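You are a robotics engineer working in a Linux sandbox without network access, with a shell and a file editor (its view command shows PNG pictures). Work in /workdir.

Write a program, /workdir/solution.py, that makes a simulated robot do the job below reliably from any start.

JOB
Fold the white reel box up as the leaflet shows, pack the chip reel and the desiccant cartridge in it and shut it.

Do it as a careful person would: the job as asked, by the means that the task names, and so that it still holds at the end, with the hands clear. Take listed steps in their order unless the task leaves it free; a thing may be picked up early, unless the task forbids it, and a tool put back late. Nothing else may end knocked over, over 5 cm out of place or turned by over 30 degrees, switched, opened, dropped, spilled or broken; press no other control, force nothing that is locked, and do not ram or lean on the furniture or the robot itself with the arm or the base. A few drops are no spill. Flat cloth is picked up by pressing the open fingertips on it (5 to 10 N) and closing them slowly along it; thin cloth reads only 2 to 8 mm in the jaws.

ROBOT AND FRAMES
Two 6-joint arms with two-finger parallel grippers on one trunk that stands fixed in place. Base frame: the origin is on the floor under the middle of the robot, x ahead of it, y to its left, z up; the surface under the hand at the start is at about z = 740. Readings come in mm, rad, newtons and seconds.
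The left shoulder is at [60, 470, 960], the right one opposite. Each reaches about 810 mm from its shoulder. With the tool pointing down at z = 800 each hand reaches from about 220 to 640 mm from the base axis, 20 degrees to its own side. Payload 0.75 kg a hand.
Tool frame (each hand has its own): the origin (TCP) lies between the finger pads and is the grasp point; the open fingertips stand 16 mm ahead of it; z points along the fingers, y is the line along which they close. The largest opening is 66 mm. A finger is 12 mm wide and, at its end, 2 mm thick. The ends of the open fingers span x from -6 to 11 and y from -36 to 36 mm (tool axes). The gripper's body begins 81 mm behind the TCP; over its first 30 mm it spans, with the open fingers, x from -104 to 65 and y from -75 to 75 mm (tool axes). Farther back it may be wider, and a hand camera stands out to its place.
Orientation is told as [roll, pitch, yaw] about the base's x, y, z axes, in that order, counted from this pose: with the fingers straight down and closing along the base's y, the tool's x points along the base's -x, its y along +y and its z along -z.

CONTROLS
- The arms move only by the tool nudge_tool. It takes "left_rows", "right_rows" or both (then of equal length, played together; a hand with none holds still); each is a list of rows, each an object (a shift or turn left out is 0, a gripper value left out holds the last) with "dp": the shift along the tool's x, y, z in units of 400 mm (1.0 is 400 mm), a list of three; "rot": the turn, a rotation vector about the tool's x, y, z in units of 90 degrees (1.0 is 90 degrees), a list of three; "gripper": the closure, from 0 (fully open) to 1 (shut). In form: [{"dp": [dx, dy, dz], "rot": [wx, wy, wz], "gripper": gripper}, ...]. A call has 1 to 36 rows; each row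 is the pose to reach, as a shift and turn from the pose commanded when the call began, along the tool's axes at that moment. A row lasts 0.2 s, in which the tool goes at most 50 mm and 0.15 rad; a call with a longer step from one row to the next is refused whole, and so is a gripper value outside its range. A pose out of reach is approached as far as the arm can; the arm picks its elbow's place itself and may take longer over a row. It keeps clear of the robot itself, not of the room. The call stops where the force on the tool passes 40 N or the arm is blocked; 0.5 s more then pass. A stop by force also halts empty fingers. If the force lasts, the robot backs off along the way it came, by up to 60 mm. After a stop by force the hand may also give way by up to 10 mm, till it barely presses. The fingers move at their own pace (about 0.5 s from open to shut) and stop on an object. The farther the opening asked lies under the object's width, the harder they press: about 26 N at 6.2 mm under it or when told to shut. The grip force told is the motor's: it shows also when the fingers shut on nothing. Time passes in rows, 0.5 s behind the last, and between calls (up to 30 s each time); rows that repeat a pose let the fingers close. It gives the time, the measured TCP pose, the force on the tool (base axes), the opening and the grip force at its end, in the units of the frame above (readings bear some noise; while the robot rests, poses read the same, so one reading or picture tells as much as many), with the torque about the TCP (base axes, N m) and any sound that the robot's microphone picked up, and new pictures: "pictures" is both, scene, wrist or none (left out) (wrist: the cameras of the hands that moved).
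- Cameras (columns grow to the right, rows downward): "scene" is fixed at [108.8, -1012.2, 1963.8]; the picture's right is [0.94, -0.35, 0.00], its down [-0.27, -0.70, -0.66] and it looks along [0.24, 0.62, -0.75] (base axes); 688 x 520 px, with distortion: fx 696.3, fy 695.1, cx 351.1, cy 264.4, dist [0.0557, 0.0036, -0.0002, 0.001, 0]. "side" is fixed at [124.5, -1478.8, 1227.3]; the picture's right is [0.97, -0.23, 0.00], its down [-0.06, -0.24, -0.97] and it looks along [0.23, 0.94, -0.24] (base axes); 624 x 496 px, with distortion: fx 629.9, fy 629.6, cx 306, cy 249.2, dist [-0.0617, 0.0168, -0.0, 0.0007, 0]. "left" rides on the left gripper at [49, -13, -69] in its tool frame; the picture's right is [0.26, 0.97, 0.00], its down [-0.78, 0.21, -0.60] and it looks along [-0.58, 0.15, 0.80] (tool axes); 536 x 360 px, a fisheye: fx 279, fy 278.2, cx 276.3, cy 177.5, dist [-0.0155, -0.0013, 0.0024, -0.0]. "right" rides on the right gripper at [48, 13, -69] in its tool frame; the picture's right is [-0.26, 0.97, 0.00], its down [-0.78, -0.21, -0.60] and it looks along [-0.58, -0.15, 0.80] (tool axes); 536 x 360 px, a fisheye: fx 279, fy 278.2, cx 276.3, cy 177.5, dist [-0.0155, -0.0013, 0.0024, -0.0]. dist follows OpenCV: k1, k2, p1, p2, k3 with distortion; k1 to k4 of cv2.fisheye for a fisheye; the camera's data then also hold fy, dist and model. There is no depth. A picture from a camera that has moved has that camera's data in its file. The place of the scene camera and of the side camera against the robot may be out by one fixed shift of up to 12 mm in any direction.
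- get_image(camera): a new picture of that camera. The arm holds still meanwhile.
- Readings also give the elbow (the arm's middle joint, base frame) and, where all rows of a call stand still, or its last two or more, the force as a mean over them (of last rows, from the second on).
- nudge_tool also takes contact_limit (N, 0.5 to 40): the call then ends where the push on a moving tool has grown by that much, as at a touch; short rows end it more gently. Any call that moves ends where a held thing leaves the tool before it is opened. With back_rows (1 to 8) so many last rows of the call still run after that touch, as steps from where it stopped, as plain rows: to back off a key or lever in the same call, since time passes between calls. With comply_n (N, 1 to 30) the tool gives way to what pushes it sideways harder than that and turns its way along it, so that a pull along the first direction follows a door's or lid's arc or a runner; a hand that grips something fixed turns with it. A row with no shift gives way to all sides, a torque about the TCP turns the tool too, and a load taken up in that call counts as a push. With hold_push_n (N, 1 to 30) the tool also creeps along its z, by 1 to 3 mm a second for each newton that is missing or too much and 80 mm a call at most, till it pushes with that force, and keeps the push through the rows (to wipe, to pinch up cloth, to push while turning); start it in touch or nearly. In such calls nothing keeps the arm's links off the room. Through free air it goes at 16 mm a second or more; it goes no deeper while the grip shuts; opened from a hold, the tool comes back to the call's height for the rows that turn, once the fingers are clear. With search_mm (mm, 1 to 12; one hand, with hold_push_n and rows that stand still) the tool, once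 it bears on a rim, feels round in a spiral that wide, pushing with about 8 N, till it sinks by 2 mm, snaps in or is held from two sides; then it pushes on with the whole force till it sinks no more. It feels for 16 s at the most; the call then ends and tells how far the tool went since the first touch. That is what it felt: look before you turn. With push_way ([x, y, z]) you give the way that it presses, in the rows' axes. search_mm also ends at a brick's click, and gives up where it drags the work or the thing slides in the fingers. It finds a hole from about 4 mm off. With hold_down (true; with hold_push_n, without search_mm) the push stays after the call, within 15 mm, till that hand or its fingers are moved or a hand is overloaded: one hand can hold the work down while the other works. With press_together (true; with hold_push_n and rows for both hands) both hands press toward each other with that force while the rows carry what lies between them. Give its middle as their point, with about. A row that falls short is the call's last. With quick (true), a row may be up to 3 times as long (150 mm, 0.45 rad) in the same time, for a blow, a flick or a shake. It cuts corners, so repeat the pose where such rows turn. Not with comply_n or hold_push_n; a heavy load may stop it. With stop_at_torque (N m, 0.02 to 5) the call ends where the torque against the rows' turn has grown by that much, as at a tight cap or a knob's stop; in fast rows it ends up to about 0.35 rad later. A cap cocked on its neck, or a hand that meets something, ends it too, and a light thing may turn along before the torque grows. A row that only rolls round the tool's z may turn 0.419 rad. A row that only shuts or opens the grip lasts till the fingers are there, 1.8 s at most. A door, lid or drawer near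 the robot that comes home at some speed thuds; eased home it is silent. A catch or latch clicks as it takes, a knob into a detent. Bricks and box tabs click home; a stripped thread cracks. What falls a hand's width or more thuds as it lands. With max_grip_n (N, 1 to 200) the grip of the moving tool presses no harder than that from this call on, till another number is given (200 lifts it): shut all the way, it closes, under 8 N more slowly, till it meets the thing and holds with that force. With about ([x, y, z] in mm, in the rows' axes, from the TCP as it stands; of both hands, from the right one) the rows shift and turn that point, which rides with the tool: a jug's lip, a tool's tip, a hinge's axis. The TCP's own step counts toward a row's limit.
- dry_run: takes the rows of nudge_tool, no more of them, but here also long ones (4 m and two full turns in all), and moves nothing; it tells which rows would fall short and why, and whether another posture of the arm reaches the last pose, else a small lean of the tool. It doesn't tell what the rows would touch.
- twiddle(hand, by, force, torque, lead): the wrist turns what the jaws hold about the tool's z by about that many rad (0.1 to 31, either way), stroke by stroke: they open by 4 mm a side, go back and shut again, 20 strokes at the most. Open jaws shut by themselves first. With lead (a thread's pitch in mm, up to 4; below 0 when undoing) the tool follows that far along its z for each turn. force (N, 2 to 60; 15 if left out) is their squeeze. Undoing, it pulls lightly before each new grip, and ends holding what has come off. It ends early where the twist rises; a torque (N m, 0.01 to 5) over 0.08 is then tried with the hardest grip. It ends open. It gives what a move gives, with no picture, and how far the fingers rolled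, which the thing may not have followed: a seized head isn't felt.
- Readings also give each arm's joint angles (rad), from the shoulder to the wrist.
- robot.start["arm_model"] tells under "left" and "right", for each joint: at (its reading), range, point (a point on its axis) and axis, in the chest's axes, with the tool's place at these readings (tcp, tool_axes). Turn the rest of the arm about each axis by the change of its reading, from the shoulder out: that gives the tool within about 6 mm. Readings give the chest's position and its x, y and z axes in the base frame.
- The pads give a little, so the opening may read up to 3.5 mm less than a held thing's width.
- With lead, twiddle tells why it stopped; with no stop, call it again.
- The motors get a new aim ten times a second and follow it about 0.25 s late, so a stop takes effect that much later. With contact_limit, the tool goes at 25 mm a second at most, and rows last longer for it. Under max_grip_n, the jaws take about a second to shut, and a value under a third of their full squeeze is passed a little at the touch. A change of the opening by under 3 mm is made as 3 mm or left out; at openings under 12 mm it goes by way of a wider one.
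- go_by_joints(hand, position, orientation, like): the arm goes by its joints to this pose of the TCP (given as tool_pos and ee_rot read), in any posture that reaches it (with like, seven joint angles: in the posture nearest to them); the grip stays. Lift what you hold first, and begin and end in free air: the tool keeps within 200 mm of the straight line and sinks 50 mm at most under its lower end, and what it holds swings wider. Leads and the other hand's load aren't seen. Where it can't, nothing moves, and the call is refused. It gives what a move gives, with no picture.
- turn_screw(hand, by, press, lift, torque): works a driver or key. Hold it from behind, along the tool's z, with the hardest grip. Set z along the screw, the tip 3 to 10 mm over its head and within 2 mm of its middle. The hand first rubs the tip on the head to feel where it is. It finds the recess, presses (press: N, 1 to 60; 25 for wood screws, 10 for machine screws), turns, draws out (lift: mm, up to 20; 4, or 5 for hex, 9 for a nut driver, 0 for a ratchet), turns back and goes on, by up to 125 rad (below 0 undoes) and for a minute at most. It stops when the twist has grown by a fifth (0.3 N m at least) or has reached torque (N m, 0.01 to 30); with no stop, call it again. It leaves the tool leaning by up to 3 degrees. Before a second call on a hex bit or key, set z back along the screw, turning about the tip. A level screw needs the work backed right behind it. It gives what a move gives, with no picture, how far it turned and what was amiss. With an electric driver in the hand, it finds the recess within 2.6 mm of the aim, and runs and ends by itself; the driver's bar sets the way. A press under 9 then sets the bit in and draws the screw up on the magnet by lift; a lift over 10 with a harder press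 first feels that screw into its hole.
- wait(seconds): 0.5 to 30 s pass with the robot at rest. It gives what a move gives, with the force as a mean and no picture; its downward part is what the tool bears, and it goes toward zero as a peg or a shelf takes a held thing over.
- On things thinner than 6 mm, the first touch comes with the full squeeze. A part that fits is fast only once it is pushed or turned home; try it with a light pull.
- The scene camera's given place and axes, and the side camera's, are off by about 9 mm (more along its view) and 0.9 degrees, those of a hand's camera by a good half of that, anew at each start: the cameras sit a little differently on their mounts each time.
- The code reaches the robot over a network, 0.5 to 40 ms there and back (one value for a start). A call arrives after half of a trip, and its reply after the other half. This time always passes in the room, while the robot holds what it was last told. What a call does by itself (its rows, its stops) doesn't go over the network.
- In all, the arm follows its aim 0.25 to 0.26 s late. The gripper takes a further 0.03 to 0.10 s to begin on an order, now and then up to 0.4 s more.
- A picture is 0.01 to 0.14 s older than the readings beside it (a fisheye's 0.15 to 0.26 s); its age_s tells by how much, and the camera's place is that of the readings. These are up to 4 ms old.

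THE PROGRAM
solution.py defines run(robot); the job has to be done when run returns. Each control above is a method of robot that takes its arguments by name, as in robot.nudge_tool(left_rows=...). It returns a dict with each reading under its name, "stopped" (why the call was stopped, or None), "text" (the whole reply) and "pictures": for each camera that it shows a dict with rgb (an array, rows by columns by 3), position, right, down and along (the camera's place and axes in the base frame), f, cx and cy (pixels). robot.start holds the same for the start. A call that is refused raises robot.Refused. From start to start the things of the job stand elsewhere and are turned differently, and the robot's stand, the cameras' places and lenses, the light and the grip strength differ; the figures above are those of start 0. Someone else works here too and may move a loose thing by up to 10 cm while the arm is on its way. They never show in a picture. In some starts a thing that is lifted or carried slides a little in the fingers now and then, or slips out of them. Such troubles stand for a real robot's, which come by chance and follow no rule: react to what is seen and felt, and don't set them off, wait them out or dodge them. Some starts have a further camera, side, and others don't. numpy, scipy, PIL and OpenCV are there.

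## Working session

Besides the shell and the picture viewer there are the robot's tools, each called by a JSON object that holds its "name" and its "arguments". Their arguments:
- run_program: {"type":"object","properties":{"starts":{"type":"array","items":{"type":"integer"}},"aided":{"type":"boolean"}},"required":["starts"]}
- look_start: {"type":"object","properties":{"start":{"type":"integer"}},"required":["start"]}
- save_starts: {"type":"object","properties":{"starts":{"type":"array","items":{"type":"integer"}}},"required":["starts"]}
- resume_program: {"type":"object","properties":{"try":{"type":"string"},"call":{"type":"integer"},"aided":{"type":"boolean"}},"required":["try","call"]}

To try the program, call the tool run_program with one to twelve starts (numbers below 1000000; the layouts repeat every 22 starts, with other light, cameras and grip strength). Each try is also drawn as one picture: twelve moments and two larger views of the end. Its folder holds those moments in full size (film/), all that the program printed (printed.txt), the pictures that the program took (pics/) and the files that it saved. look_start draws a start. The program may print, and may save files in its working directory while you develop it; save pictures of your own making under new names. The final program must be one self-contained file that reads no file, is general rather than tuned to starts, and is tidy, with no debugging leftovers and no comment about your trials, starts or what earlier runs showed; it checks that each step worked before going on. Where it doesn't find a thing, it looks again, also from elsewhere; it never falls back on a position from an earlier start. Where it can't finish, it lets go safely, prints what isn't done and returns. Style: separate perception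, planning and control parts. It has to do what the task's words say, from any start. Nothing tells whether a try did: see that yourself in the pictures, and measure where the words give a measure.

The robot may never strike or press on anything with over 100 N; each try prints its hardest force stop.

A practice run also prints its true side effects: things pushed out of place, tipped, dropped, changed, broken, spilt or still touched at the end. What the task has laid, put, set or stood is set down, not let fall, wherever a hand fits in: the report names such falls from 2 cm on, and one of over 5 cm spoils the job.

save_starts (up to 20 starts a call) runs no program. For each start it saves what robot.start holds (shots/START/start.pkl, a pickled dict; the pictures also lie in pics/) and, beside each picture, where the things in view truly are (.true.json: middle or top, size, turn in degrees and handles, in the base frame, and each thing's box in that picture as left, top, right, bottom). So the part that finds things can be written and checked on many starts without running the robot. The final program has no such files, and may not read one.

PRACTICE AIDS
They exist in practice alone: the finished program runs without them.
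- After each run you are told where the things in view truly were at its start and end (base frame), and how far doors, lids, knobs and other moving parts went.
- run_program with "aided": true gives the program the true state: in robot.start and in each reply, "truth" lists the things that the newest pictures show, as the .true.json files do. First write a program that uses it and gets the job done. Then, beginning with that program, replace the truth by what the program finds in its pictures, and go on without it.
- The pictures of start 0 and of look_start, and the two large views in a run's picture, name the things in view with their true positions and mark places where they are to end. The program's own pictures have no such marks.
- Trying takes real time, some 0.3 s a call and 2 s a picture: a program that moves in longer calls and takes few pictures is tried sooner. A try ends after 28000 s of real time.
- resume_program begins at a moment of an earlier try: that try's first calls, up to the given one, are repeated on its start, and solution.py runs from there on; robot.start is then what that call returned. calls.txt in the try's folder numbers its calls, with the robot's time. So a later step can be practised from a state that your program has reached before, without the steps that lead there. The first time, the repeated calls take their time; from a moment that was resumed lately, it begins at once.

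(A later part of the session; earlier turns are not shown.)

```bash
cd /workdir && cat src/e_plan2.py src/e_plan3.py
```

```text
# ======================================================================================================
# Planning: the paths of the folds. A path is a list of stages, each a list of aims; it starts in free air.
# ======================================================================================================

NO_FORCE = np.zeros(3)


@dataclass
class Crease:
    """A place on the crease of a panel whose parent lies on the table."""
    hinge: np.ndarray
    out: np.ndarray
    length: float

    @classmethod
    def of(cls, box, name, along):
        _, point, out, outline = PANELS[name]
        point = vec(*point) + along * vec(*out)[::-1] ** 2
        return cls(box.at(*point, CARD / 2), box.way(*out), ((outline - point) @ out).max())

    def at(self, radius, degrees, behind=0.):
        """A point in the plane of the panel when it is folded so far, or some way behind that plane."""
        return self.hinge + self.radial(degrees) * radius - self.normal(degrees) * behind

    def radial(self, degrees):
        c, s = polar(1, degrees)
        return self.out * c + EZ * s

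    def normal(self, degrees):
        return self.radial(degrees + 90)

    def angle(self, point, behind=0.):
        """How far the panel is folded when a point lies some way behind it."""
        x, z = (point - self.hinge) @ self.out, (point - self.hinge)[2]
        return np.degrees(np.arctan2(z, x) % (2 * np.pi) + np.arcsin(min(behind / np.hypot(x, z), 1)))

    def hand(self, finger, lean, swing):
        """A pad facing the panel's edge, leaning under it and swung along it; also the finger's lower corner."""
        R = turn(np.cross(EZ, self.out), lean) @ turn(self.out, swing) @ hand_axes(-EZ, finger * self.out)
        corner = -1 if R[2, 0] > 0 else 1
        toe = np.degrees(np.arcsin(corner * R[:, 0] @ self.out)) + 5
        return turn(EZ, toe * np.sign(np.cross(self.out, corner * R[:, 0])[2])) @ R, fingertip(finger, corner=corner)


def crease_moment(degrees, rest=0.):
    """About what it takes to hold a long crease at an angle, in N mm."""
    return np.interp(degrees, (18, 60, 125, 165), (140, 200, 310, 520)) * np.clip((degrees - rest) / (18 + rest / 2), 0, 1)


def roll_path(box, name, along, finger, swing, lean=12., top=34., push=6.5):
    """Lift the blank by the edge of a side, so that it bends at the crease of the opposite, pinned one."""
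    crease = Crease.of(box, name, along)
    axis = Crease(crease.hinge - 2 * SIDE_U * crease.out, crease.out, 2 * SIDE_U + crease.length)
    edge = Aim(crease.at(crease.length, 0) - CARD / 2 * EZ, *crease.hand(finger, lean, swing), force=-push * crease.out, pace=4)
    beside = edge.shifted(5 * crease.out, force=NO_FORCE)

    def lifted(degrees, pace):
        force = axis.normal(degrees) * min(1, .4 + degrees / 30) - axis.radial(degrees) * (push + min(degrees / 10, 2))
        return edge.but(point=axis.at(axis.length - degrees / 14, degrees, CARD / 2), force=force, pace=pace)

    hover = beside.shifted(30 * EZ, pace=30)
    return [[hover], [beside.shifted(6 * EZ, pace=30), beside.but(force=-3 * EZ)], [edge],
            [lifted(1, 1.5), lifted(3, 3), *(lifted(a, 8) for a in np.linspace(8, top, 5))],
            [*(lifted(a, 14).but(force=-3 * crease.out) for a in np.linspace(top, 2, 5)[1:]), beside.shifted(8 * (crease.out + EZ), pace=8), hover]]


def wall_grip(box, name, along, finger, swing):
    crease = Crease.of(box, name, along)
    R = turn(crease.out, swing) @ hand_axes(-EZ, finger * crease.out)
    return Aim(crease.at(crease.length - 15, 90) - 3.2 * crease.out * (name == 'front'), R, vec(TIP_X, 0, 2), 40, pace=20)


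def tilt_path(box, name, along, finger, swing, pinned, top, share):
    """Take an upright wall and tip the box about the crease of a pinned panel; the hand turns by a share of that."""
    crease, (axis, centre) = Crease.of(box, name, along), box.hinges[pinned]
    grip = wall_grip(box, name, along, finger, swing)
    knee = crease.hinge if share == 1 else box.at(0, (WALL_V + LID_V) / 2, CARD / 2)

    def tipped(degrees):
        held = turn(axis, -degrees * share)
        return grip.but(point=centre + turn(axis, -degrees) @ (knee - centre) + held @ (grip.point - knee),
                        R=held @ grip.R, gap=0, pace=16)

    up = [tipped(a) for a in np.linspace(0, top, 5)]
    return [[grip.shifted(50 * EZ, gap=OPEN)], [grip, up[0].but(hold=3)], up[1:],
            [*up[-2::-1], grip.but(hold=2), grip.shifted(50 * EZ, gap=OPEN)]]


def fold_path(box, name, along, finger, swing, final, lean=12.):
    """Put a pad under the raised edge of a panel, and push the panel up and over."""
    crease, rest = Crease.of(box, name, along), max(box.angles[name], 7.)
    (R, tip), slope, radius = crease.hand(finger, lean, swing), 85.5 - lean, crease.length - 11

    def pushed(degrees):
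        moment = crease_moment(degrees, rest)
        if degrees >= slope:
            return Aim(crease.at(radius, degrees, 2), R, tip, force=crease.normal(degrees) * moment / radius, pace=7)
        edge, down = crease.at(crease.length, degrees, CARD / 2), -crease.radial(slope)
        point = edge + down * min(np.interp(degrees, (10, 45), (9, 12)), (edge[2] - TABLE - 1) / -down[2])
        preload = 4 * np.cos(np.radians(degrees)) * crease.radial(degrees)
        return Aim(point, R, tip, force=crease.normal(degrees) * moment / crease.length - preload, pace=6)

    first = pushed(rest).but(pace=4)
    beside = first.shifted(10 * crease.out, force=NO_FORCE)
    hover = beside.shifted(EZ * (crease.at(crease.length, rest)[2] + 25 - beside.point[2]), pace=30)
    marks = [rest, *(a for a in (95, 135) if rest + 10 < a < final - 10), final]
    strokes = [[pushed(a) for a in np.linspace(low, high, 2 + int((high - low) / 14))[1:]] for low, high in zip(marks, marks[1:])]
    back = [pushed(a).but(force=NO_FORCE, pace=14) for a in np.linspace(final, np.clip(final - 80, 65, 75), 5)[1:]]
    return [[hover], [beside.shifted(6 * EZ, pace=30), beside, first], *strokes, [*back, back[-1].shifted(50 * EZ, pace=25)]]


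def ear_path(box, name, heading, lean, finger, final=140.):
    """Take an ear loosely between the fingers and twist it in. Twisting ahead of it, and sliding toward its crease,
    holds the side out, so that the ear's lower edge stays off the card."""
    side, (_, v), (_, out), outline = PANELS[name]
    along, u = box.R @ attitude(heading, lean)[:, 2], np.sign(outline[0][0]) * (SIDE_U + 46)

    def forked(degrees, lead, wall=86., gap=5 + lean / 4.5, pace=9):
        radius = np.interp(degrees, (45, 100, 135), (38, 29, 36))
        normal = box.folded({side: wall, name: degrees + lead}).frames[name][0][:, 2]
        point = box.folded({side: wall, name: degrees}).at(u, v + out * radius, CARD / 2, name)
        return Aim(point, hand_axes(along, finger * normal), vec(TIP_X, 0, 2), gap, pace=pace)

    rest = min(box.angles[name], 80)
    astride = forked(rest, 0, box.angles[side], 30, 20)
    arc = [forked(a, np.interp(a, (35, 80), (22, 6))) for a in np.linspace(rest + 3, final, 10)]
    back = [forked(a, 0, 89, pace=14) for a in np.linspace(final, 80, 4)[1:]]
    return [[astride.shifted(40 * EZ)], [astride, forked(rest, 0).but(hold=2), *arc[:6]], arc[6:],
            [*back, back[-1].but(gap=30, hold=1), back[-1].shifted(40 * EZ, gap=30, pace=20)]]


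def front_shape(box, wall, bend):
    """The front with its wall at an angle and its two upper creases bent by so much on average."""
    inner = np.interp(bend, (0, 15, 55, 90), (0, 12, 42, 88))
    return box.folded({'front': wall, 'top': 2 * bend - inner, 'inner': inner})


def curl_path(box, finger, swing, lean=12.):
    """Put a pad under the raised edge of the front, and raise it till the wall stands and its top bends."""
    out, edge = box.way(0, -1), box.at(0, -221, 0, 'inner')
    R, tip = Crease.of(box, 'front', 0).hand(finger, lean, swing)
    first = Aim(edge - min(edge[2] - TABLE - 3, 10) * EZ, R, tip, pace=5)
    beside = first.shifted(10 * out)

    def raised(wall, bend, under, force):
        return Aim(front_shape(box, wall, bend).at(0, -221, 1, 'inner') - under * EZ, R, tip, force=-force * out, pace=6)

    def curled(wall, bend, force):
        shape = front_shape(box, wall, bend)
        return Aim(shape.at(0, -207, 0, 'inner'), R, tip, force=force * shape.frames['inner'][0][:, 2], pace=7)

    curl = [first.but(force=-3 * out), raised(20, 4, 10, 3), raised(33, 7, 11, 3), raised(46, 8, 12, 2.5),
            curled(66, 9, 2), curled(88, 10, 2.4), curled(91, 25, 4), curled(91, 45, 5)]
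    back = [aim.but(force=NO_FORCE, pace=15) for aim in curl[-2:2:-1]]
    return [[beside.shifted(35 * EZ, pace=30)], [beside.but(pace=15), *curl], [*back, back[-1].shifted(60 * EZ, pace=25)]]


def tuck_path(box, finger, swing, lean=25.):
    """Push the inner wall over the ears, pinch the double wall low down so that the tabs scrape over the floor,
    then stroke the inner wall down with one finger till they drop into their slots."""
    inward, across = box.way(0, 1), box.way(1, 0)

    def pushed(wall, top, inner, radius, force, degrees=lean, pinch=True):
        shape = box.folded({'front': wall, 'top': top, 'inner': inner})
        point, normal = shape.at(0, -169.2 - radius, -1, 'inner'), shape.frames['inner'][0][:, 2]
        gap = (box.local(point)[1] + WALL_V + 4) / np.cos(np.radians(degrees)) - force * (normal @ -inward) / 4 if pinch else 40
        R = turn(across, degrees) @ turn(inward, swing) @ hand_axes(-EZ, finger * inward)
        return Aim(point, R, fingertip(finger, gap), gap, force * (normal[2] * EZ if pinch else normal), 6)

    rest = [box.angles[name] for name in ('front', 'top', 'inner')]
    beside = pushed(rest[0] - 12, *rest[1:], 26, 0, pinch=False).but(pace=20)
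    over = [pushed(*shape, pinch=False) for shape in ((*rest, 26, 1), (72, 42, 6, 26, 2.5), (86, 55, 10, 26, 5), (88, 82, 16, 26, 7))]
    pinch = [pushed(*shape) for shape in ((88, 86, 28, 27, 8), (88, 88, 42, 28, 9), (88, 90, 54, 30, 9, 20), (88, 90, 62, 32, 9, 14))]
    R = turn(inward, swing) @ hand_axes(-EZ, finger * inward)

    def astride(gap, height, **more):
        return Aim(box.at(0, -WALL_V - CARD / 2 + max(gap, 9.5) / 2, height), R, fingertip(), gap, pace=6, **more)

    def stroked(gap, height, out, down, hold):
        return Aim(box.at(0, -INNER_FACE, height), R, fingertip(finger, gap), gap, -out * inward - down * EZ, 6, hold)

    return [[beside.shifted(40 * EZ, pace=30)], [beside, *over, *pinch, astride(34, 24), astride(34, 7, hold=2), astride(22, 7, hold=2)],
            [astride(0, 7, hold=4)], [stroked(9, 10, 7, 0, 1), stroked(15, 10, 7, 0, 4), stroked(15, 8, 7, 4, 2), stroked(15, 6, 8, 7, 2)],
            [astride(30, 9, hold=3), astride(30, 90).but(pace=20)]]


def raise_path(box, along, finger, swing):
    """Lift the lid by its flap, which leaves a gap under it; from there push it up with shut jaws till the back wall stands."""
    def hand(lean):
        closing = box.way(0, *polar(1, -lean))
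        return turn(closing, swing) @ hand_axes(np.cross(closing, box.way(1, 0)), finger * closing)

    def held(back, gap=0, pull=2, hold=0):
        flap = box.angles['flap'] - back / 3
        shape = box.folded({'back': back, 'lid': back / 12, 'flap': flap})
        return Aim(shape.at(along, FLAP_V + 30, CARD / 2, 'flap'), hand(90 - flap - back), vec(TIP_X, 0, 2), gap,
                   pull * shape.frames['back'][0][:, 1], 20, hold)

    def lifted(back, lid, force=1., pace=14):
        shape, lean = box.folded({'back': back, 'lid': lid}), np.interp(back + lid, (5, 20, 124), (48, 60, 62))
        point = shape.at(along, FLAP_V, 0, 'lid') - box.way(0, *polar(28, max(back + lid, 111 - lean)))
        point[2] = max(point[2], TABLE + 3)
        return Aim(point, hand(lean), gap=0, force=force * shape.frames['lid'][0][:, 2], pace=pace)

    astride, let_go, under = held(0, 30, 0), held(8, 34, 0, 2), lifted(4, 0, 0, 8)
    arc = [lifted(*step) for step in ((8, 1), (16, 3), (30, 6), (48, 9), (68, 11), (88, 13), (90, 24))]
    down = [lifted(*step, 0, 20) for step in ((80, 16), (55, 10), (28, 6))]
    return [[astride.shifted(-45 * astride.R[:, 2])], [astride, held(0, 0, 0, 3), held(8), held(22), held(35), held(48, hold=10)],
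            [held(35), held(22), held(8, 0, 0), let_go, let_go.shifted(-45 * let_go.R[:, 2])],
            [under.shifted(box.way(0, 60, 50), pace=20), under.shifted(box.way(0, 35, 3), pace=20), under, *arc],
            [*down, down[-1].shifted(box.way(0, 70, 45), pace=25)]]


def shut_path(box, finger, swing):
    """Push the lid over close to its hinge, till it is ajar and the other finger stands behind the back wall."""
    def pushed(back, lid, radius, force):
        shape = box.folded({'back': back, 'lid': lid})
        closing = box.way(0, *polar(1, np.interp(back + lid, (50, 110, 120, 162), (105, 116, 124, 154))))
        R = turn(closing, swing) @ hand_axes(np.cross(box.way(1, 0), closing), finger * closing)
        return Aim(shape.at(0, LID_V + radius, -1, 'lid'), R, fingertip(finger), force=force * shape.frames['lid'][0][:, 2], pace=9)

    back, lid = box.angles['back'], box.angles['lid']
    behind = pushed(back, lid, 165, 0).shifted(box.way(0, 70, 20), pace=25)
    arc = [pushed(*step) for step in ((back, lid, 165, 0), (65, lid + 2, 130, 1), (88, lid + 6, 80, 2), (90, 34, 56, 2.5),
                                      (90, 48, 56, 2.5), (90, 60, 57, 2.5), (90, 72, 61, 2))]
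    return [[behind], arc, [arc[-1].but(force=box.way(0, -5, 1))], [arc[-1].free().shifted(box.way(0, 15, 50))]]


def flap_path(box, heading):
    """Keep the box from sliding while the lid comes over; push the flap in and draw it down behind the front wall; press the lid home."""
    def at(v, z, lean=26, push=0, pace=20, hold=0):
        return Aim(box.at(0, v, z), box.R @ attitude(90 + heading, lean), fingertip(corner=-1), 0, box.way(0, push), pace, hold)

    def pushed(flap, push):
        return at(*box.local(box.folded({'back': 90, 'lid': lid, 'flap': flap}).at(0, FLAP_V + 29, 0, 'flap'))[1:], push=push, pace=4)

    lid, rest = box.angles['lid'] if box.angles['lid'] > 60 else 72, box.angles['flap']
    first, home = pushed(rest, 0), at(-75, WALL + 2).but(tip=fingertip(corner=1), force=-6 * EZ, pace=5, hold=2)
    return [[at(-140, 60, 42)], [at(-123, 36, 42), at(-WALL_V - 3, 36, 42, pace=4, hold=1)], [at(-155, 38, 42), at(-165, 95).but(gap=OPEN)],
            [first.shifted(box.way(0, -14, 2), pace=15), first, pushed((rest + 100) / 2, 4)], [pushed(108, 7), at(-95, 61, push=7, pace=4, hold=1)],
            [at(-125, 63, pace=8), at(-165, 95).but(gap=OPEN)],
            [at(-150, 125), home.free().shifted(65 * EZ), home.shifted(35 * EZ, force=-2 * EZ, pace=15), home], [home.free().shifted(50 * EZ, pace=10)]]


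def carry_path(box, name, along, finger, swing, site):
    """Take an upright wall and slide the box to another site."""
    grips = [wall_grip(box.placed(*between), name, along, finger, swing) for between in np.linspace(box.site, site, 7)]
    return [[grips[0].shifted(50 * EZ, gap=OPEN)], [grips[0], grips[0].but(gap=0, hold=3)],
            [*(grip.shifted(2 * EZ, gap=0, pace=16) for grip in grips), grips[-1].but(gap=0, hold=1)],
            [grips[-1].but(hold=2), grips[-1].shifted(50 * EZ, gap=OPEN)]]


def press_path(point, R, force, gap=OPEN):
    """Hover over a point, and press on it with both fingertips, or more lightly with the lower one if they are not level."""
    if abs(R[2, 1]) < .05:
        touch = Aim(point, R, fingertip(corner=-1 if R[2, 0] > 0 else 1), gap)
    else:
        touch, force = Aim(point, R, fingertip(-np.sign(R[2, 1]), OPEN + 3)), min(force, 7)
    return [[touch.shifted(35 * EZ)], [touch.shifted(6 * EZ), touch.but(force=-force * EZ, pace=4)]]


# ======================================================================================================
# Planning: which hand does a step, how, and where the other hand holds the box down
# ======================================================================================================

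@dataclass
class Way:
    """One way to do a step: its path for a box, the panels it touches, where the box may be pinned (u, v), how much it is liked,
    the pinning hand's opening, and the blocks that the card sweeps through."""
    path: partial
    touches: tuple
    pins: list
    liking: float = 0.
    pin_gap: float = OPEN
    sweep: partial = None

    def outline(self, box):
        """A few aims that stand for the whole path."""
        aims = sum(self.path(box), [])
        return aims[::max(len(aims) // 8, 1)] + aims[-1:]

    def __getitem__(self, key):
        return self.path.keywords[key]


@dataclass
class Plan:
    ease: float
    hand: str = None
    way: Way = None
    pin: list = None


FINGER_CHOICES, SWINGS = (1, -1), (0, -12, 12, -24, 24)


def sign_of(name):
    return -1 if name.endswith('-') else 1


def roll_ways(name):
    """Ways to give a side a first bend, by lifting the blank at the opposite edge."""
    s = sign_of(name)
    return [Way(partial(roll_path, name=sided('side', -s), along=along, finger=finger, swing=swing), (sided('side', -s),),
                [(s * 137, np.clip(along + shift, -70, 70)) for shift in (0, -40, 40)], -abs(swing) / 100,
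                sweep=partial(tipped_blocks, pinned=name, degrees=36))
            for along, finger, swing in product((-85, -40, 0, 40, 85), FINGER_CHOICES, SWINGS)]


def tilt_ways(name):
    """Ways to give a panel a first bend, by tipping the box about its crease."""
    s, kind = sign_of(name), name.rstrip('+-')
    walls, alongs, pins, top, share, gap = {
        'side': ([sided('side', -s)], (-70, 0, 70), [(s * 137, v) for v in (0, -60, 60)], 45, 1, OPEN),
        'front': (['side+', 'side-'], (20, 60), [(u, -142) for u in (0, -50, 50)], 42, 1, 20),
        'wing': ([sided('side', -s)], (-20, 60), [(s * 128, v) for v in (270, 240, 310)], 45, 1, 30),
        'flap': (['front'], (-50, 0, 50), [(u, 402) for u in (0, -50, 50)], 45, .5, 30)}[kind]
    return [Way(partial(tilt_path, name=wall, along=along, finger=finger, swing=swing, pinned=name, top=top, share=share),
                (wall,), pins, -abs(swing) / 200, gap, partial(tipped_blocks, pinned=name, degrees=top))
            for wall, along, finger, swing in product(walls, alongs, FINGER_CHOICES, (0, -15, 15, -30, 30))]


def fold_ways(name, final):
    s, kind = sign_of(name), name.rstrip('+-')
    places = {'side': [(v, [(-s * u, np.clip(v, -65, 65)) for u in (20, 60)]) for v in (-85, -40, 0, 40, 85)],
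              'wing': [(v, [(-s * u, max(v - back, 200)) for back in (0, 50) for u in (0, 50)]) for v in (230, 280, 330)],
              'flap': [(u, [(u, v) for v in (280, 250, 225)]) for u in (-55, 0, 55)]}[kind]
    return [Way(partial(fold_path, name=name, along=along, finger=finger, swing=swing, final=final, lean=lean),
                (name,), pins, -abs(swing) / 100 + (lean - 14) / 40)
            for (along, pins), finger, swing, lean in product(places, FINGER_CHOICES, SWINGS, (8, 14))]


def ear_ways(name):
    return [Way(partial(ear_path, name=name, heading=heading, lean=lean, finger=finger), (PANELS[name][0],),
                [(0, -PANELS[name][2][1] * v) for v in (20, 55)], -lean / 50)
            for (heading, lean), finger in product([(0, 0), *product(range(0, 360, 45), (10, 20))], FINGER_CHOICES)]


def front_ways(path):
    return [Way(partial(path, finger=finger, swing=swing), ('front', 'front ear+', 'front ear-'),
                [(u, v) for v in (40, 10) for u in (0, -40, 40)], -abs(swing) / 100)
            for finger, swing in product(FINGER_CHOICES, SWINGS)]


def raise_ways():
    return [Way(partial(raise_path, along=along, finger=finger, swing=swing), ('back',), [(along, v) for v in (-40, -65)], -abs(swing) / 150,
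                sweep=lambda box: lid_blocks(box, (25, 5), (55, 10), (90, 0), (90, 26)))
            for along, finger, swing in product((-40, 0, 40), FINGER_CHOICES, SWINGS)]


def carry_ways(site):
    return [Way(partial(carry_path, name=wall, along=along, finger=finger, swing=swing, site=site), tuple(HINGES), [], -abs(swing) / 200)
            for wall, along, finger, swing in product(('side+', 'side-'), (-50, 0, 60), FINGER_CHOICES, (0, -20, 20, -40, 40))]


class Planner:
    """Chooses among the ways to do a step."""

    def __init__(self, estimate, things):
        self.estimate, self.things = estimate, things

    def room(self, hand, box=None, other_arm=None, touches=()):
        return Room(self.estimate.kinematics(hand), list(self.things.values()), raised_blocks(box, touches) if box else (), other_arm)

    @staticmethod
    def stances(hand, point):
        """Attitudes for pressing on a point, and how much each is liked."""
        outward = np.degrees(np.arctan2(*(point - SHOULDER[hand])[1::-1]))
        return [(attitude(outward + swing, lean, roll), -abs(swing) / 500 - abs(lean - 15) / 200 - roll % 180 / 250)
                for swing, lean, roll in product((0, -25, 25, -50, 50, -75, 75), (6, 16, 26, 36, 46), (0, 90, 180, 270))]

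    def pin(self, room, points, force, gap):
        """The most comfortable way to press on one of some points (the first are liked best), and its ease."""
        options = [(press_path(point, R, force, gap), liking - .07 * rank)
                   for rank, point in enumerate(points) for R, liking in self.stances(room.hand, point)]
        eases = room.ease_of(*map(np.array, zip(*(stacked([path[0][0], path[1][1]]) for path, _ in options))))
        best = np.argmax(eases + np.array([liking for _, liking in options]))
        return eases[best], options[best][0]

    def plan(self, box, ways, force=15.):
        """The best of some ways, with a pin for the other hand."""
        rooms = {key: self.room(key[0], box, touches=key[1]) for key in product(HANDS, {way.touches for way in ways})}
        outlines = [way.outline(box) for way in ways]
        rated = [(rooms[hand, way.touches].ease(aims), hand, way, aims) for way, aims in zip(ways, outlines) for hand in HANDS]
        best, merit, swept = Plan(-np.inf), -np.inf, ways[0].sweep(box) if ways[0].sweep else []
        for ease, hand, way, aims in sorted(rated, key=lambda r: -r[0] - r[2].liking)[:25]:
            if ease + way.liking > merit and not way.pins:
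                best, merit = Plan(ease, hand, way), ease + way.liking
            elif ease + way.liking > merit and ease > -.3:
                room = self.room(other(hand), box, rooms[hand, way.touches].swept(aims))
                room.blocks += swept
                pin_ease, pin = self.pin(room, [box.at(u, v, CARD) for u, v in way.pins], force, way.pin_gap)
                ease = min(ease, 1.5 * pin_ease)
                if ease + way.liking > merit:
                    best, merit = Plan(ease, hand, way, pin), ease + way.liking
        if swept:
            best.ease = min(best.ease, (self.room_for(np.vstack([block.points() for block in swept])) - 3) / 15)
        return best

    def room_for(self, points):
        return np.min([block.distance(points).min(-1) for block in (PLATFORM, *self.things.values())], 0)

    def drag(self, box, site, force=8.):
        """Paths on which both hands, pressing on the card, slide the box to another site; and their ease."""
        boxes = [box.placed(*between) for between in np.linspace(box.site, site, 5)]
        spots = [(u, v) for u in (0, -45, 45) for v in (-45, 45, 210, 270, 330)]
        options = {}
        for hand in HANDS:
            room, options[hand] = self.room(hand, box), []
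            for spot in spots:
                points = [between.at(*spot, CARD) for between in boxes]
                stances = self.stances(hand, points[2])
                paths = [[press_path(point, R, force, 20)[1][1].but(pace=14) for point in points] for R, _ in stances]
                eases = np.minimum(self.room(hand).ease_of(*map(np.array, zip(*map(stacked, paths)))),
                                   room.ease_of(*map(np.array, zip(*(stacked(path[:1]) for path in paths)))))
                best = np.argmax(eases + np.array([liking for _, liking in stances]))
                options[hand].append((eases[best] + stances[best][1], vec(*spot), paths[best]))
        pairs = [(min(a[0], b[0], (np.linalg.norm(a[1] - b[1]) - 150) / 120), a[2], b[2]) for a, b in product(*options.values())]
        for ease, left, right in sorted(pairs, key=lambda pair: -pair[0])[:30]:
            if all(self.room('left', None, self.room('right').swept([b])).ease([a]) > .3 for a, b in zip(left, right)):
                return ease, {'left': left, 'right': right}
        return -np.inf, None
```

```bash
cd /workdir && cat src/f_control.py src/g_job.py
```

```text
# ======================================================================================================
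# Control: soft joints with friction, driven through nudge_tool
# ======================================================================================================

STIFFNESS = vec(95, 265, 227, 35, 37, 20) * 1000


def sag_and_slack(q):
    """How far gravity and friction keep each joint from its command."""
    upper, fore = np.sin(q[1] + ELBOW_OFFSET), np.sin(q[1] + q[2])
    return (vec(0, .0035 + .017 * upper + .006 * fore, .001 + .007 * fore, 0, .001, 0),
            vec(.0022, .0075 + .0105 * max(upper, 0), .0068, .001, .0038, .0005))


class Stopped(Failure):
    """The robot ended a move early."""


class Arm:
    """What one arm was last told, and which way the friction in each of its joints stands."""

    def __init__(self, hand):
        self.hand, self.gap, self.rub, self.bias = hand, OPEN, np.zeros(6), np.zeros(6)
        self.aim = self.q = self.command = None
        self.adrift = False

    def lead(self, q, force=np.zeros(3), tip=np.zeros(3)):
        """The joint command that brings the arm to q and lets it push there."""
        posture, (sag, slack) = Posture(self.hand, q), sag_and_slack(q)
        self.rub, self.q = np.clip(self.rub + (q - self.q) / .002, -1, 1), q
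        push = posture.jacobian(posture.p + posture.R @ tip) @ force / STIFFNESS
        return np.clip(q - sag + slack * self.rub + push + self.bias, LOWEST - .08, HIGHEST)


class Rig:
    """Moves the hands to poses in the frame of the estimate, and takes pictures."""

    def __init__(self, robot, estimate):
        self.robot, self.estimate, self.reading = robot, estimate, robot.start
        self.arms, self.mounts, self.clicks = {hand: Arm(hand) for hand in HANDS}, {}, 0
        for hand in HANDS:
            self._resume(hand)

    def read_pose(self, hand, reading=None):
        reading = reading or self.reading
        return vec(*reading[hand + '_tool_pos']), Rotation.from_euler('xyz', reading[hand + '_ee_rot']).as_matrix() @ HAND_DOWN

    def joints(self, hand):
        return inverse(hand, *self.read_pose(hand))[0]

    def width(self, hand):
        return self.reading[hand + '_gripper_width']

    def aim(self, hand):
        return self.arms[hand].aim

    def actual(self, hand):
        """The last aim, moved to where the hand has got to."""
        aim, (p, R) = self.aim(hand), self.estimate.kinematics(hand).pose(self.joints(hand))
        return aim.but(point=p + R @ aim.tip, R=R)

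    def _resume(self, hand):
        """Take the present pose as the commanded one, as the robot does after a stop."""
        arm = self.arms[hand]
        arm.q = arm.command = self.joints(hand)
        arm.bias, arm.adrift = np.zeros(6), True
        arm.aim = Aim(*self.estimate.kinematics(hand).pose(arm.q), np.zeros(3), arm.gap).by(arm.aim.tip if arm.aim else fingertip())

    def synchronise(self, hand, rise=0.):
        """Command a pose outright, so that later rows count from a known one."""
        arm, (p, R) = self.arms[hand], self.read_pose(hand)
        arm.q = self.joints(hand)
        arm.command = arm.lead(inverse(hand, p + rise * EZ, R)[0])
        self._command(hand)
        arm.aim = Aim(*self.estimate.kinematics(hand).pose(arm.q), np.zeros(3), arm.gap).by(arm.aim.tip)

    def _command(self, hand):
        goal = Posture(hand, self.arms[hand].command)
        angles = Rotation.from_matrix(goal.R @ HAND_DOWN).as_euler('xyz')
        self.reading = self.robot.go_by_joints(hand=hand, position=goal.p.tolist(), orientation=angles.tolist(),
                                               like=list(self.reading[hand + '_joint angles']))
        self.arms[hand].adrift = False

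    def move(self, hand, *aims, **options):
        self.move_both({hand: aims}, **options)

    def move_both(self, paths, **options):
        commands = {}
        for hand, aims in paths.items():
            arm, kinematics, rows = self.arms[hand], self.estimate.kinematics(hand), rows_between(self.aim(hand), aims)
            joints, margins = kinematics.joints(*stacked(rows)[:2])
            if margins.min() < -.06 or abs(np.diff([arm.q, *joints], axis=0)).max() > 1.2:
                raise Unreachable(f'the {hand} hand cannot reach')
            commands[hand] = list(zip(joints, rows))
        for hand, aims in paths.items():
            arm = self.arms[hand]
            commands[hand] = [(arm.lead(q, row.force, row.tip), row.gap) for q, row in commands[hand]]
            arm.aim = aims[-1].but()
        self._play(commands, options)

    def push(self, hand, force, way):
        """Push from where the hand has got to, with the joints ready to move along a way."""
        arm, aim = self.arms[hand], self.actual(hand)
        arm.q, arm.aim = self.estimate.kinematics(hand).joints(aim.tcp - 3 * way, aim.R)[0], aim
        self.move(hand, aim.but(force=force))

    def insist(self, hand, gain=1.):
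        """Add what each joint lags behind to the commands that follow, until the hand lets up."""
        arm = self.arms[hand]
        arm.bias = arm.bias + gain * np.clip(arm.q - self.joints(hand), -.035, .035)

    def let_up(self, hand):
        self.arms[hand].bias = np.zeros(6)

    def wait(self, seconds):
        self.reading = self.robot.wait(seconds=seconds)

    def lag(self, hand):
        return self.aim(hand).point - self.actual(hand).point

    def travel(self, hand, postures, goal):
        """Follow joint angles through free air to an aim."""
        arm = self.arms[hand]
        self.let_up(hand)
        commands = [(arm.lead(q), goal.gap) for q in postures + postures[-1:] * goal.hold]
        arm.aim = goal.free()
        if commands:
            self._play({hand: commands}, {})
        if arm.adrift or np.linalg.norm(self.lag(hand)) > 8:
            self._command(hand)

    def _play(self, commands, options):
        steps = {hand: [] for hand in commands}
        last = {hand: self.arms[hand].command for hand in commands}
        for i in range(max(len(rows) for rows in commands.values())):
            wanted = {hand: rows[min(i, len(rows) - 1)] for hand, rows in commands.items()}
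            ends = [(Posture(hand, last[hand]), Posture(hand, q)) for hand, (q, _) in wanted.items()]
            parts = 1 + int(max(max(np.linalg.norm(a.p - b.p) / 46, np.linalg.norm(rotvec(a.R.T @ b.R)) / .14) for a, b in ends))
            for hand, (q, gap) in wanted.items():
                steps[hand] += [(between, gap) for between in np.linspace(last[hand], q, parts + 1)[1:]]
                last[hand] = q
        for first in range(0, len(steps[hand]), 36):
            rows = {hand + '_rows': self._rows(self.arms[hand], part[first:first + 36]) for hand, part in steps.items()}
            self.reading = self.robot.nudge_tool(**rows, **options)
            self.clicks += self.reading['text'].count('click')
            stop, short = self.reading['stopped'], 'out of reach' in self.reading['text']
            if stop and 'held thing' in stop:
                row = re.search(r'row (\d+)', stop)
                return self._play_on(steps, first + (int(row[1]) if row else 36), options)
            if stop or short:
                for hand in HANDS:
                    self._resume(hand)
                raise Stopped(stop or 'a pose was out of reach')

    def _play_on(self, steps, done, options):
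        """The robot also stops where card merely slides out from between the fingers: play the remaining rows."""
        rest = {hand: rows[min(done, len(rows)) - 1:] for hand, rows in steps.items()}
        for hand in sorted(HANDS, key=steps.__contains__):
            if hand in steps:
                self.arms[hand].command, self.arms[hand].gap = steps[hand][max(len(steps[hand]) - len(rest[hand]) - 1, 0)]
            self._command(hand)
        self._play(rest, options)

    @staticmethod
    def _rows(arm, steps):
        origin, rows = Posture(arm.hand, arm.command), []
        for q, gap in steps:
            posture = Posture(arm.hand, q)
            rows.append({'dp': ((posture.p - origin.p) @ origin.R / 400).tolist(),
                         'rot': (rotvec(origin.R.T @ posture.R) / (np.pi / 2)).tolist()})
            if abs(gap - arm.gap) >= 3 or gap != arm.gap and gap in (0, OPEN):
                rows[-1]['gripper'], arm.gap = float(np.clip(1 - gap / OPEN, 0, 1)), gap
            arm.command = q
        return rows

    def shot(self, source, reading=None):
        """A new picture (or that of a reading) for the estimate."""
        if reading is None:
            reading = self.robot.get_image(camera=source)
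        camera = Camera(reading['pictures'][source])
        if source not in HANDS:
            return Shot(source, camera)
        p, R = self.read_pose(source)
        mount, share = self.mounts.get(source, (None, 0))
        if share < .93 and self.width(source) > OPEN - 1:
            fitted = fit_mount(camera.moved(R.T, -R.T @ p), self.width(source))
            mount, share = self.mounts[source] = fitted if fitted[1] >= share else (mount, share)
        camera.p, camera.R = mount.p, mount.R
        return Shot(source, camera, self.joints(source))


# ======================================================================================================
# Control: skills that all steps share
# ======================================================================================================

class Worker:
    """Both hands, what is known of the table, and moves that keep clear of it all."""

    def __init__(self, robot):
        self.estimate, self.things = Estimate(), {}
        self.rig, self.planner = Rig(robot, self.estimate), Planner(self.estimate, self.things)

    @property
    def box(self):
        return self.estimate.box()

    def go(self, hand, aim):
        """Take a clear way through the air."""
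        second = other(hand)
        balls = arm_balls(self.estimate.kinematics(second), self.rig.joints(second), self.rig.aim(second).gap)
        room = self.planner.room(hand, self.box, balls)
        goal, margin = room.kinematics.joints(aim.tcp, aim.R)
        if margin < -.03:
            raise Unreachable(f'the {hand} hand cannot reach')
        self.rig.travel(hand, room.way(self.rig.arms[hand].q, goal, max(aim.gap, self.rig.aim(hand).gap)), aim)

    def look(self, source):
        return self.estimate.update(self.rig.shot(source))

    def withdraw(self, *hands):
        for hand in hands or HANDS:
            side = 1 if hand == 'left' else -1
            self.go(hand, Aim(vec(330, side * 340, 1060), attitude(-side * 25, 10)))

    def lift_off(self, *hands, height=35.):
        for hand in hands:
            self.rig.let_up(hand)
        self.rig.move_both({hand: [self.rig.aim(hand).free().shifted(height * EZ)] for hand in hands})

    def begin(self, ways, brace=0., force=15.):
        """Choose a way, pin the box, and bring the other hand to its start; gives that hand, the way and its path."""
        plan = self.planner.plan(self.box, ways, force)
        if plan.ease < -.1:
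            raise Unreachable('no way to reach the box with both hands')
        if plan.pin:
            self.go(other(plan.hand), plan.pin[0][0])
        self.go(plan.hand, plan.way.path(self.box)[0][0].but(hold=1))
        if plan.pin:
            near, press = plan.pin[1]
            self.rig.move(other(plan.hand), near, press.but(force=-5 * EZ, hold=1))
            self.rig.push(other(plan.hand), press.force + brace, -EZ)
        self.locate(plan.hand)
        return plan.hand, plan.way, plan.way.path(self.box)[1:]

    def end(self, hand):
        self.lift_off(other(hand))
        self.withdraw()

    def locate(self, hand):
        self.estimate.loosen_place(2, .012)
        return self.look(hand)

    def meet_edge(self, hand, edge):
        """Slide a fingertip along the table until it bears on an edge; gives how far that is from the plan."""
        way, table = unit(edge.force), self.rig.actual(hand).point[2]
        last, extra = self.rig.actual(hand).point, 0.
        for _ in range(6):
            self.rig.push(hand, edge.force + extra * way - (3 - extra / 2) * EZ, way)
            point = self.rig.actual(hand).point
            beyond, moved, last = (point - edge.point) @ way, (point - last) @ way, point
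            if beyond > 6 or point[2] > table + 2.2:
                raise Failure('the fingertip went over the edge')
            if moved < .8:
                if beyond > -2 or extra > 3:
                    break
                extra += 2
        return way * beyond + EZ * (point - edge.point)[2]

    def drag(self, site):
        """Slide the box over the table with both hands."""
        ease, paths = self.planner.drag(self.box, site)
        if ease < -.3:
            raise Unreachable('no way to slide the box')
        presses = {hand: press_path(path[0].point, path[0].R, 8, path[0].gap) for hand, path in paths.items()}
        for hand in HANDS:
            self.go(hand, presses[hand][0][0])
        self.rig.move_both({hand: presses[hand][1] for hand in HANDS})
        pace = max(np.linalg.norm(path[1].point - path[0].point) for path in paths.values())
        for hand, path in paths.items():
            moves = [(a, b, b.point - a.point) for a, b in zip(path, path[1:])]
            paths[hand] = [b.but(force=b.force + 3.5 * move / max(np.linalg.norm(move), 3), pace=14 * np.linalg.norm(move) / pace + 1e-3)
                           for a, b, move in moves] + [path[-1]]
        self.rig.move_both(paths)
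        self.estimate.expect_place(*site, 10, .05)
        self.lift_off(*HANDS, height=70)

    def roll(self, name):
        hand, _, (approach, (edge,), lift, back) = self.begin(roll_ways(name), -3.5 * self.box.way(*PANELS[name][2]))
        self.rig.move(hand, *approach)
        shift = self.meet_edge(hand, edge)
        self.rig.move(hand, *(aim.shifted(shift) for aim in lift))
        self.rig.move(hand, *(aim.shifted(shift) for aim in back))
        self.estimate.expect_angle(name, 10, 4)
        self.end(hand)

    def tilt(self, name):
        hand, _, stages = self.begin(tilt_ways(name), force=8)
        for stage in stages:
            self.rig.move(hand, *stage)
        self.estimate.expect_angle(name, 10, 4)
        self.end(hand)

    def fold(self, name, final, dwell=0):
        hand, way, (approach, *strokes, leave) = self.begin(fold_ways(name, final), 3 * self.box.way(*PANELS[name][2]), 14)
        crease = Crease.of(self.box, name, way['along'])
        self.rig.move(hand, *approach, *strokes[0])
        with suppress(Stopped):
            for stroke in strokes[1:]:
                self.rig.insist(hand, .7)
                self.rig.move(hand, *stroke)
            for _ in range(2):
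                if crease.angle(self.rig.actual(hand).point, 2) < final - 3:
                    self.rig.insist(hand, .8)
                    self.rig.move(hand, strokes[-1][-1].but(hold=1))
            if dwell:
                self.rig.wait(dwell)
        self.rig.let_up(hand)
        self.rig.move(hand, *leave)
        self.estimate.expect_angle(name, final - 66, 8)
        self.end(hand)

    def sweep_ear(self, name):
        hand, _, (*strokes, leave) = self.begin(ear_ways(name), force=10)
        for stroke in strokes:
            self.rig.move(hand, *stroke)
        self.rig.wait(8)
        self.rig.move(hand, *leave)
        self.estimate.expect_angle(name, 84, 8)
        self.end(hand)

    def work_front(self, path):
        hand, _, stages = self.begin(front_ways(path), 2 * self.box.way(0, -1))
        for stage in stages:
            self.rig.move(hand, *stage)
        self.end(hand)



    def tuck(self):
        hand, _, (over, (pinch,), stroke, leave) = self.begin(front_ways(tuck_path), 3 * self.box.way(0, 1))
        clicks = self.rig.clicks
        self.rig.move(hand, *over, pinch)
        for force in (5, 8, 11):
            if self.rig.width(hand) > 11:
                self.rig.move(hand, pinch.but(force=force * self.box.way(0, -1), hold=3))
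        self.rig.move(hand, *stroke)
        self.rig.move(hand, *leave)
        self.end(hand)
        return self.rig.clicks - clicks

    def raise_lid(self):
        hand, _, (*stages, leave) = self.begin(raise_ways(), force=9)
        for stage in stages:
            self.rig.move(hand, *stage)
        self.rig.wait(10)
        self.rig.move(hand, *leave)
        self.estimate.expect_angle('back', 35, 10)
        self.estimate.expect_angle('lid', 14, 8)
        self.end(hand)

    def carry(self, site):
        hand, _, stages = self.begin(carry_ways(site))
        self.rig.move(hand, *sum(stages, []))
        self.estimate.expect_place(*site, 6, .04)
        self.withdraw(hand)
```

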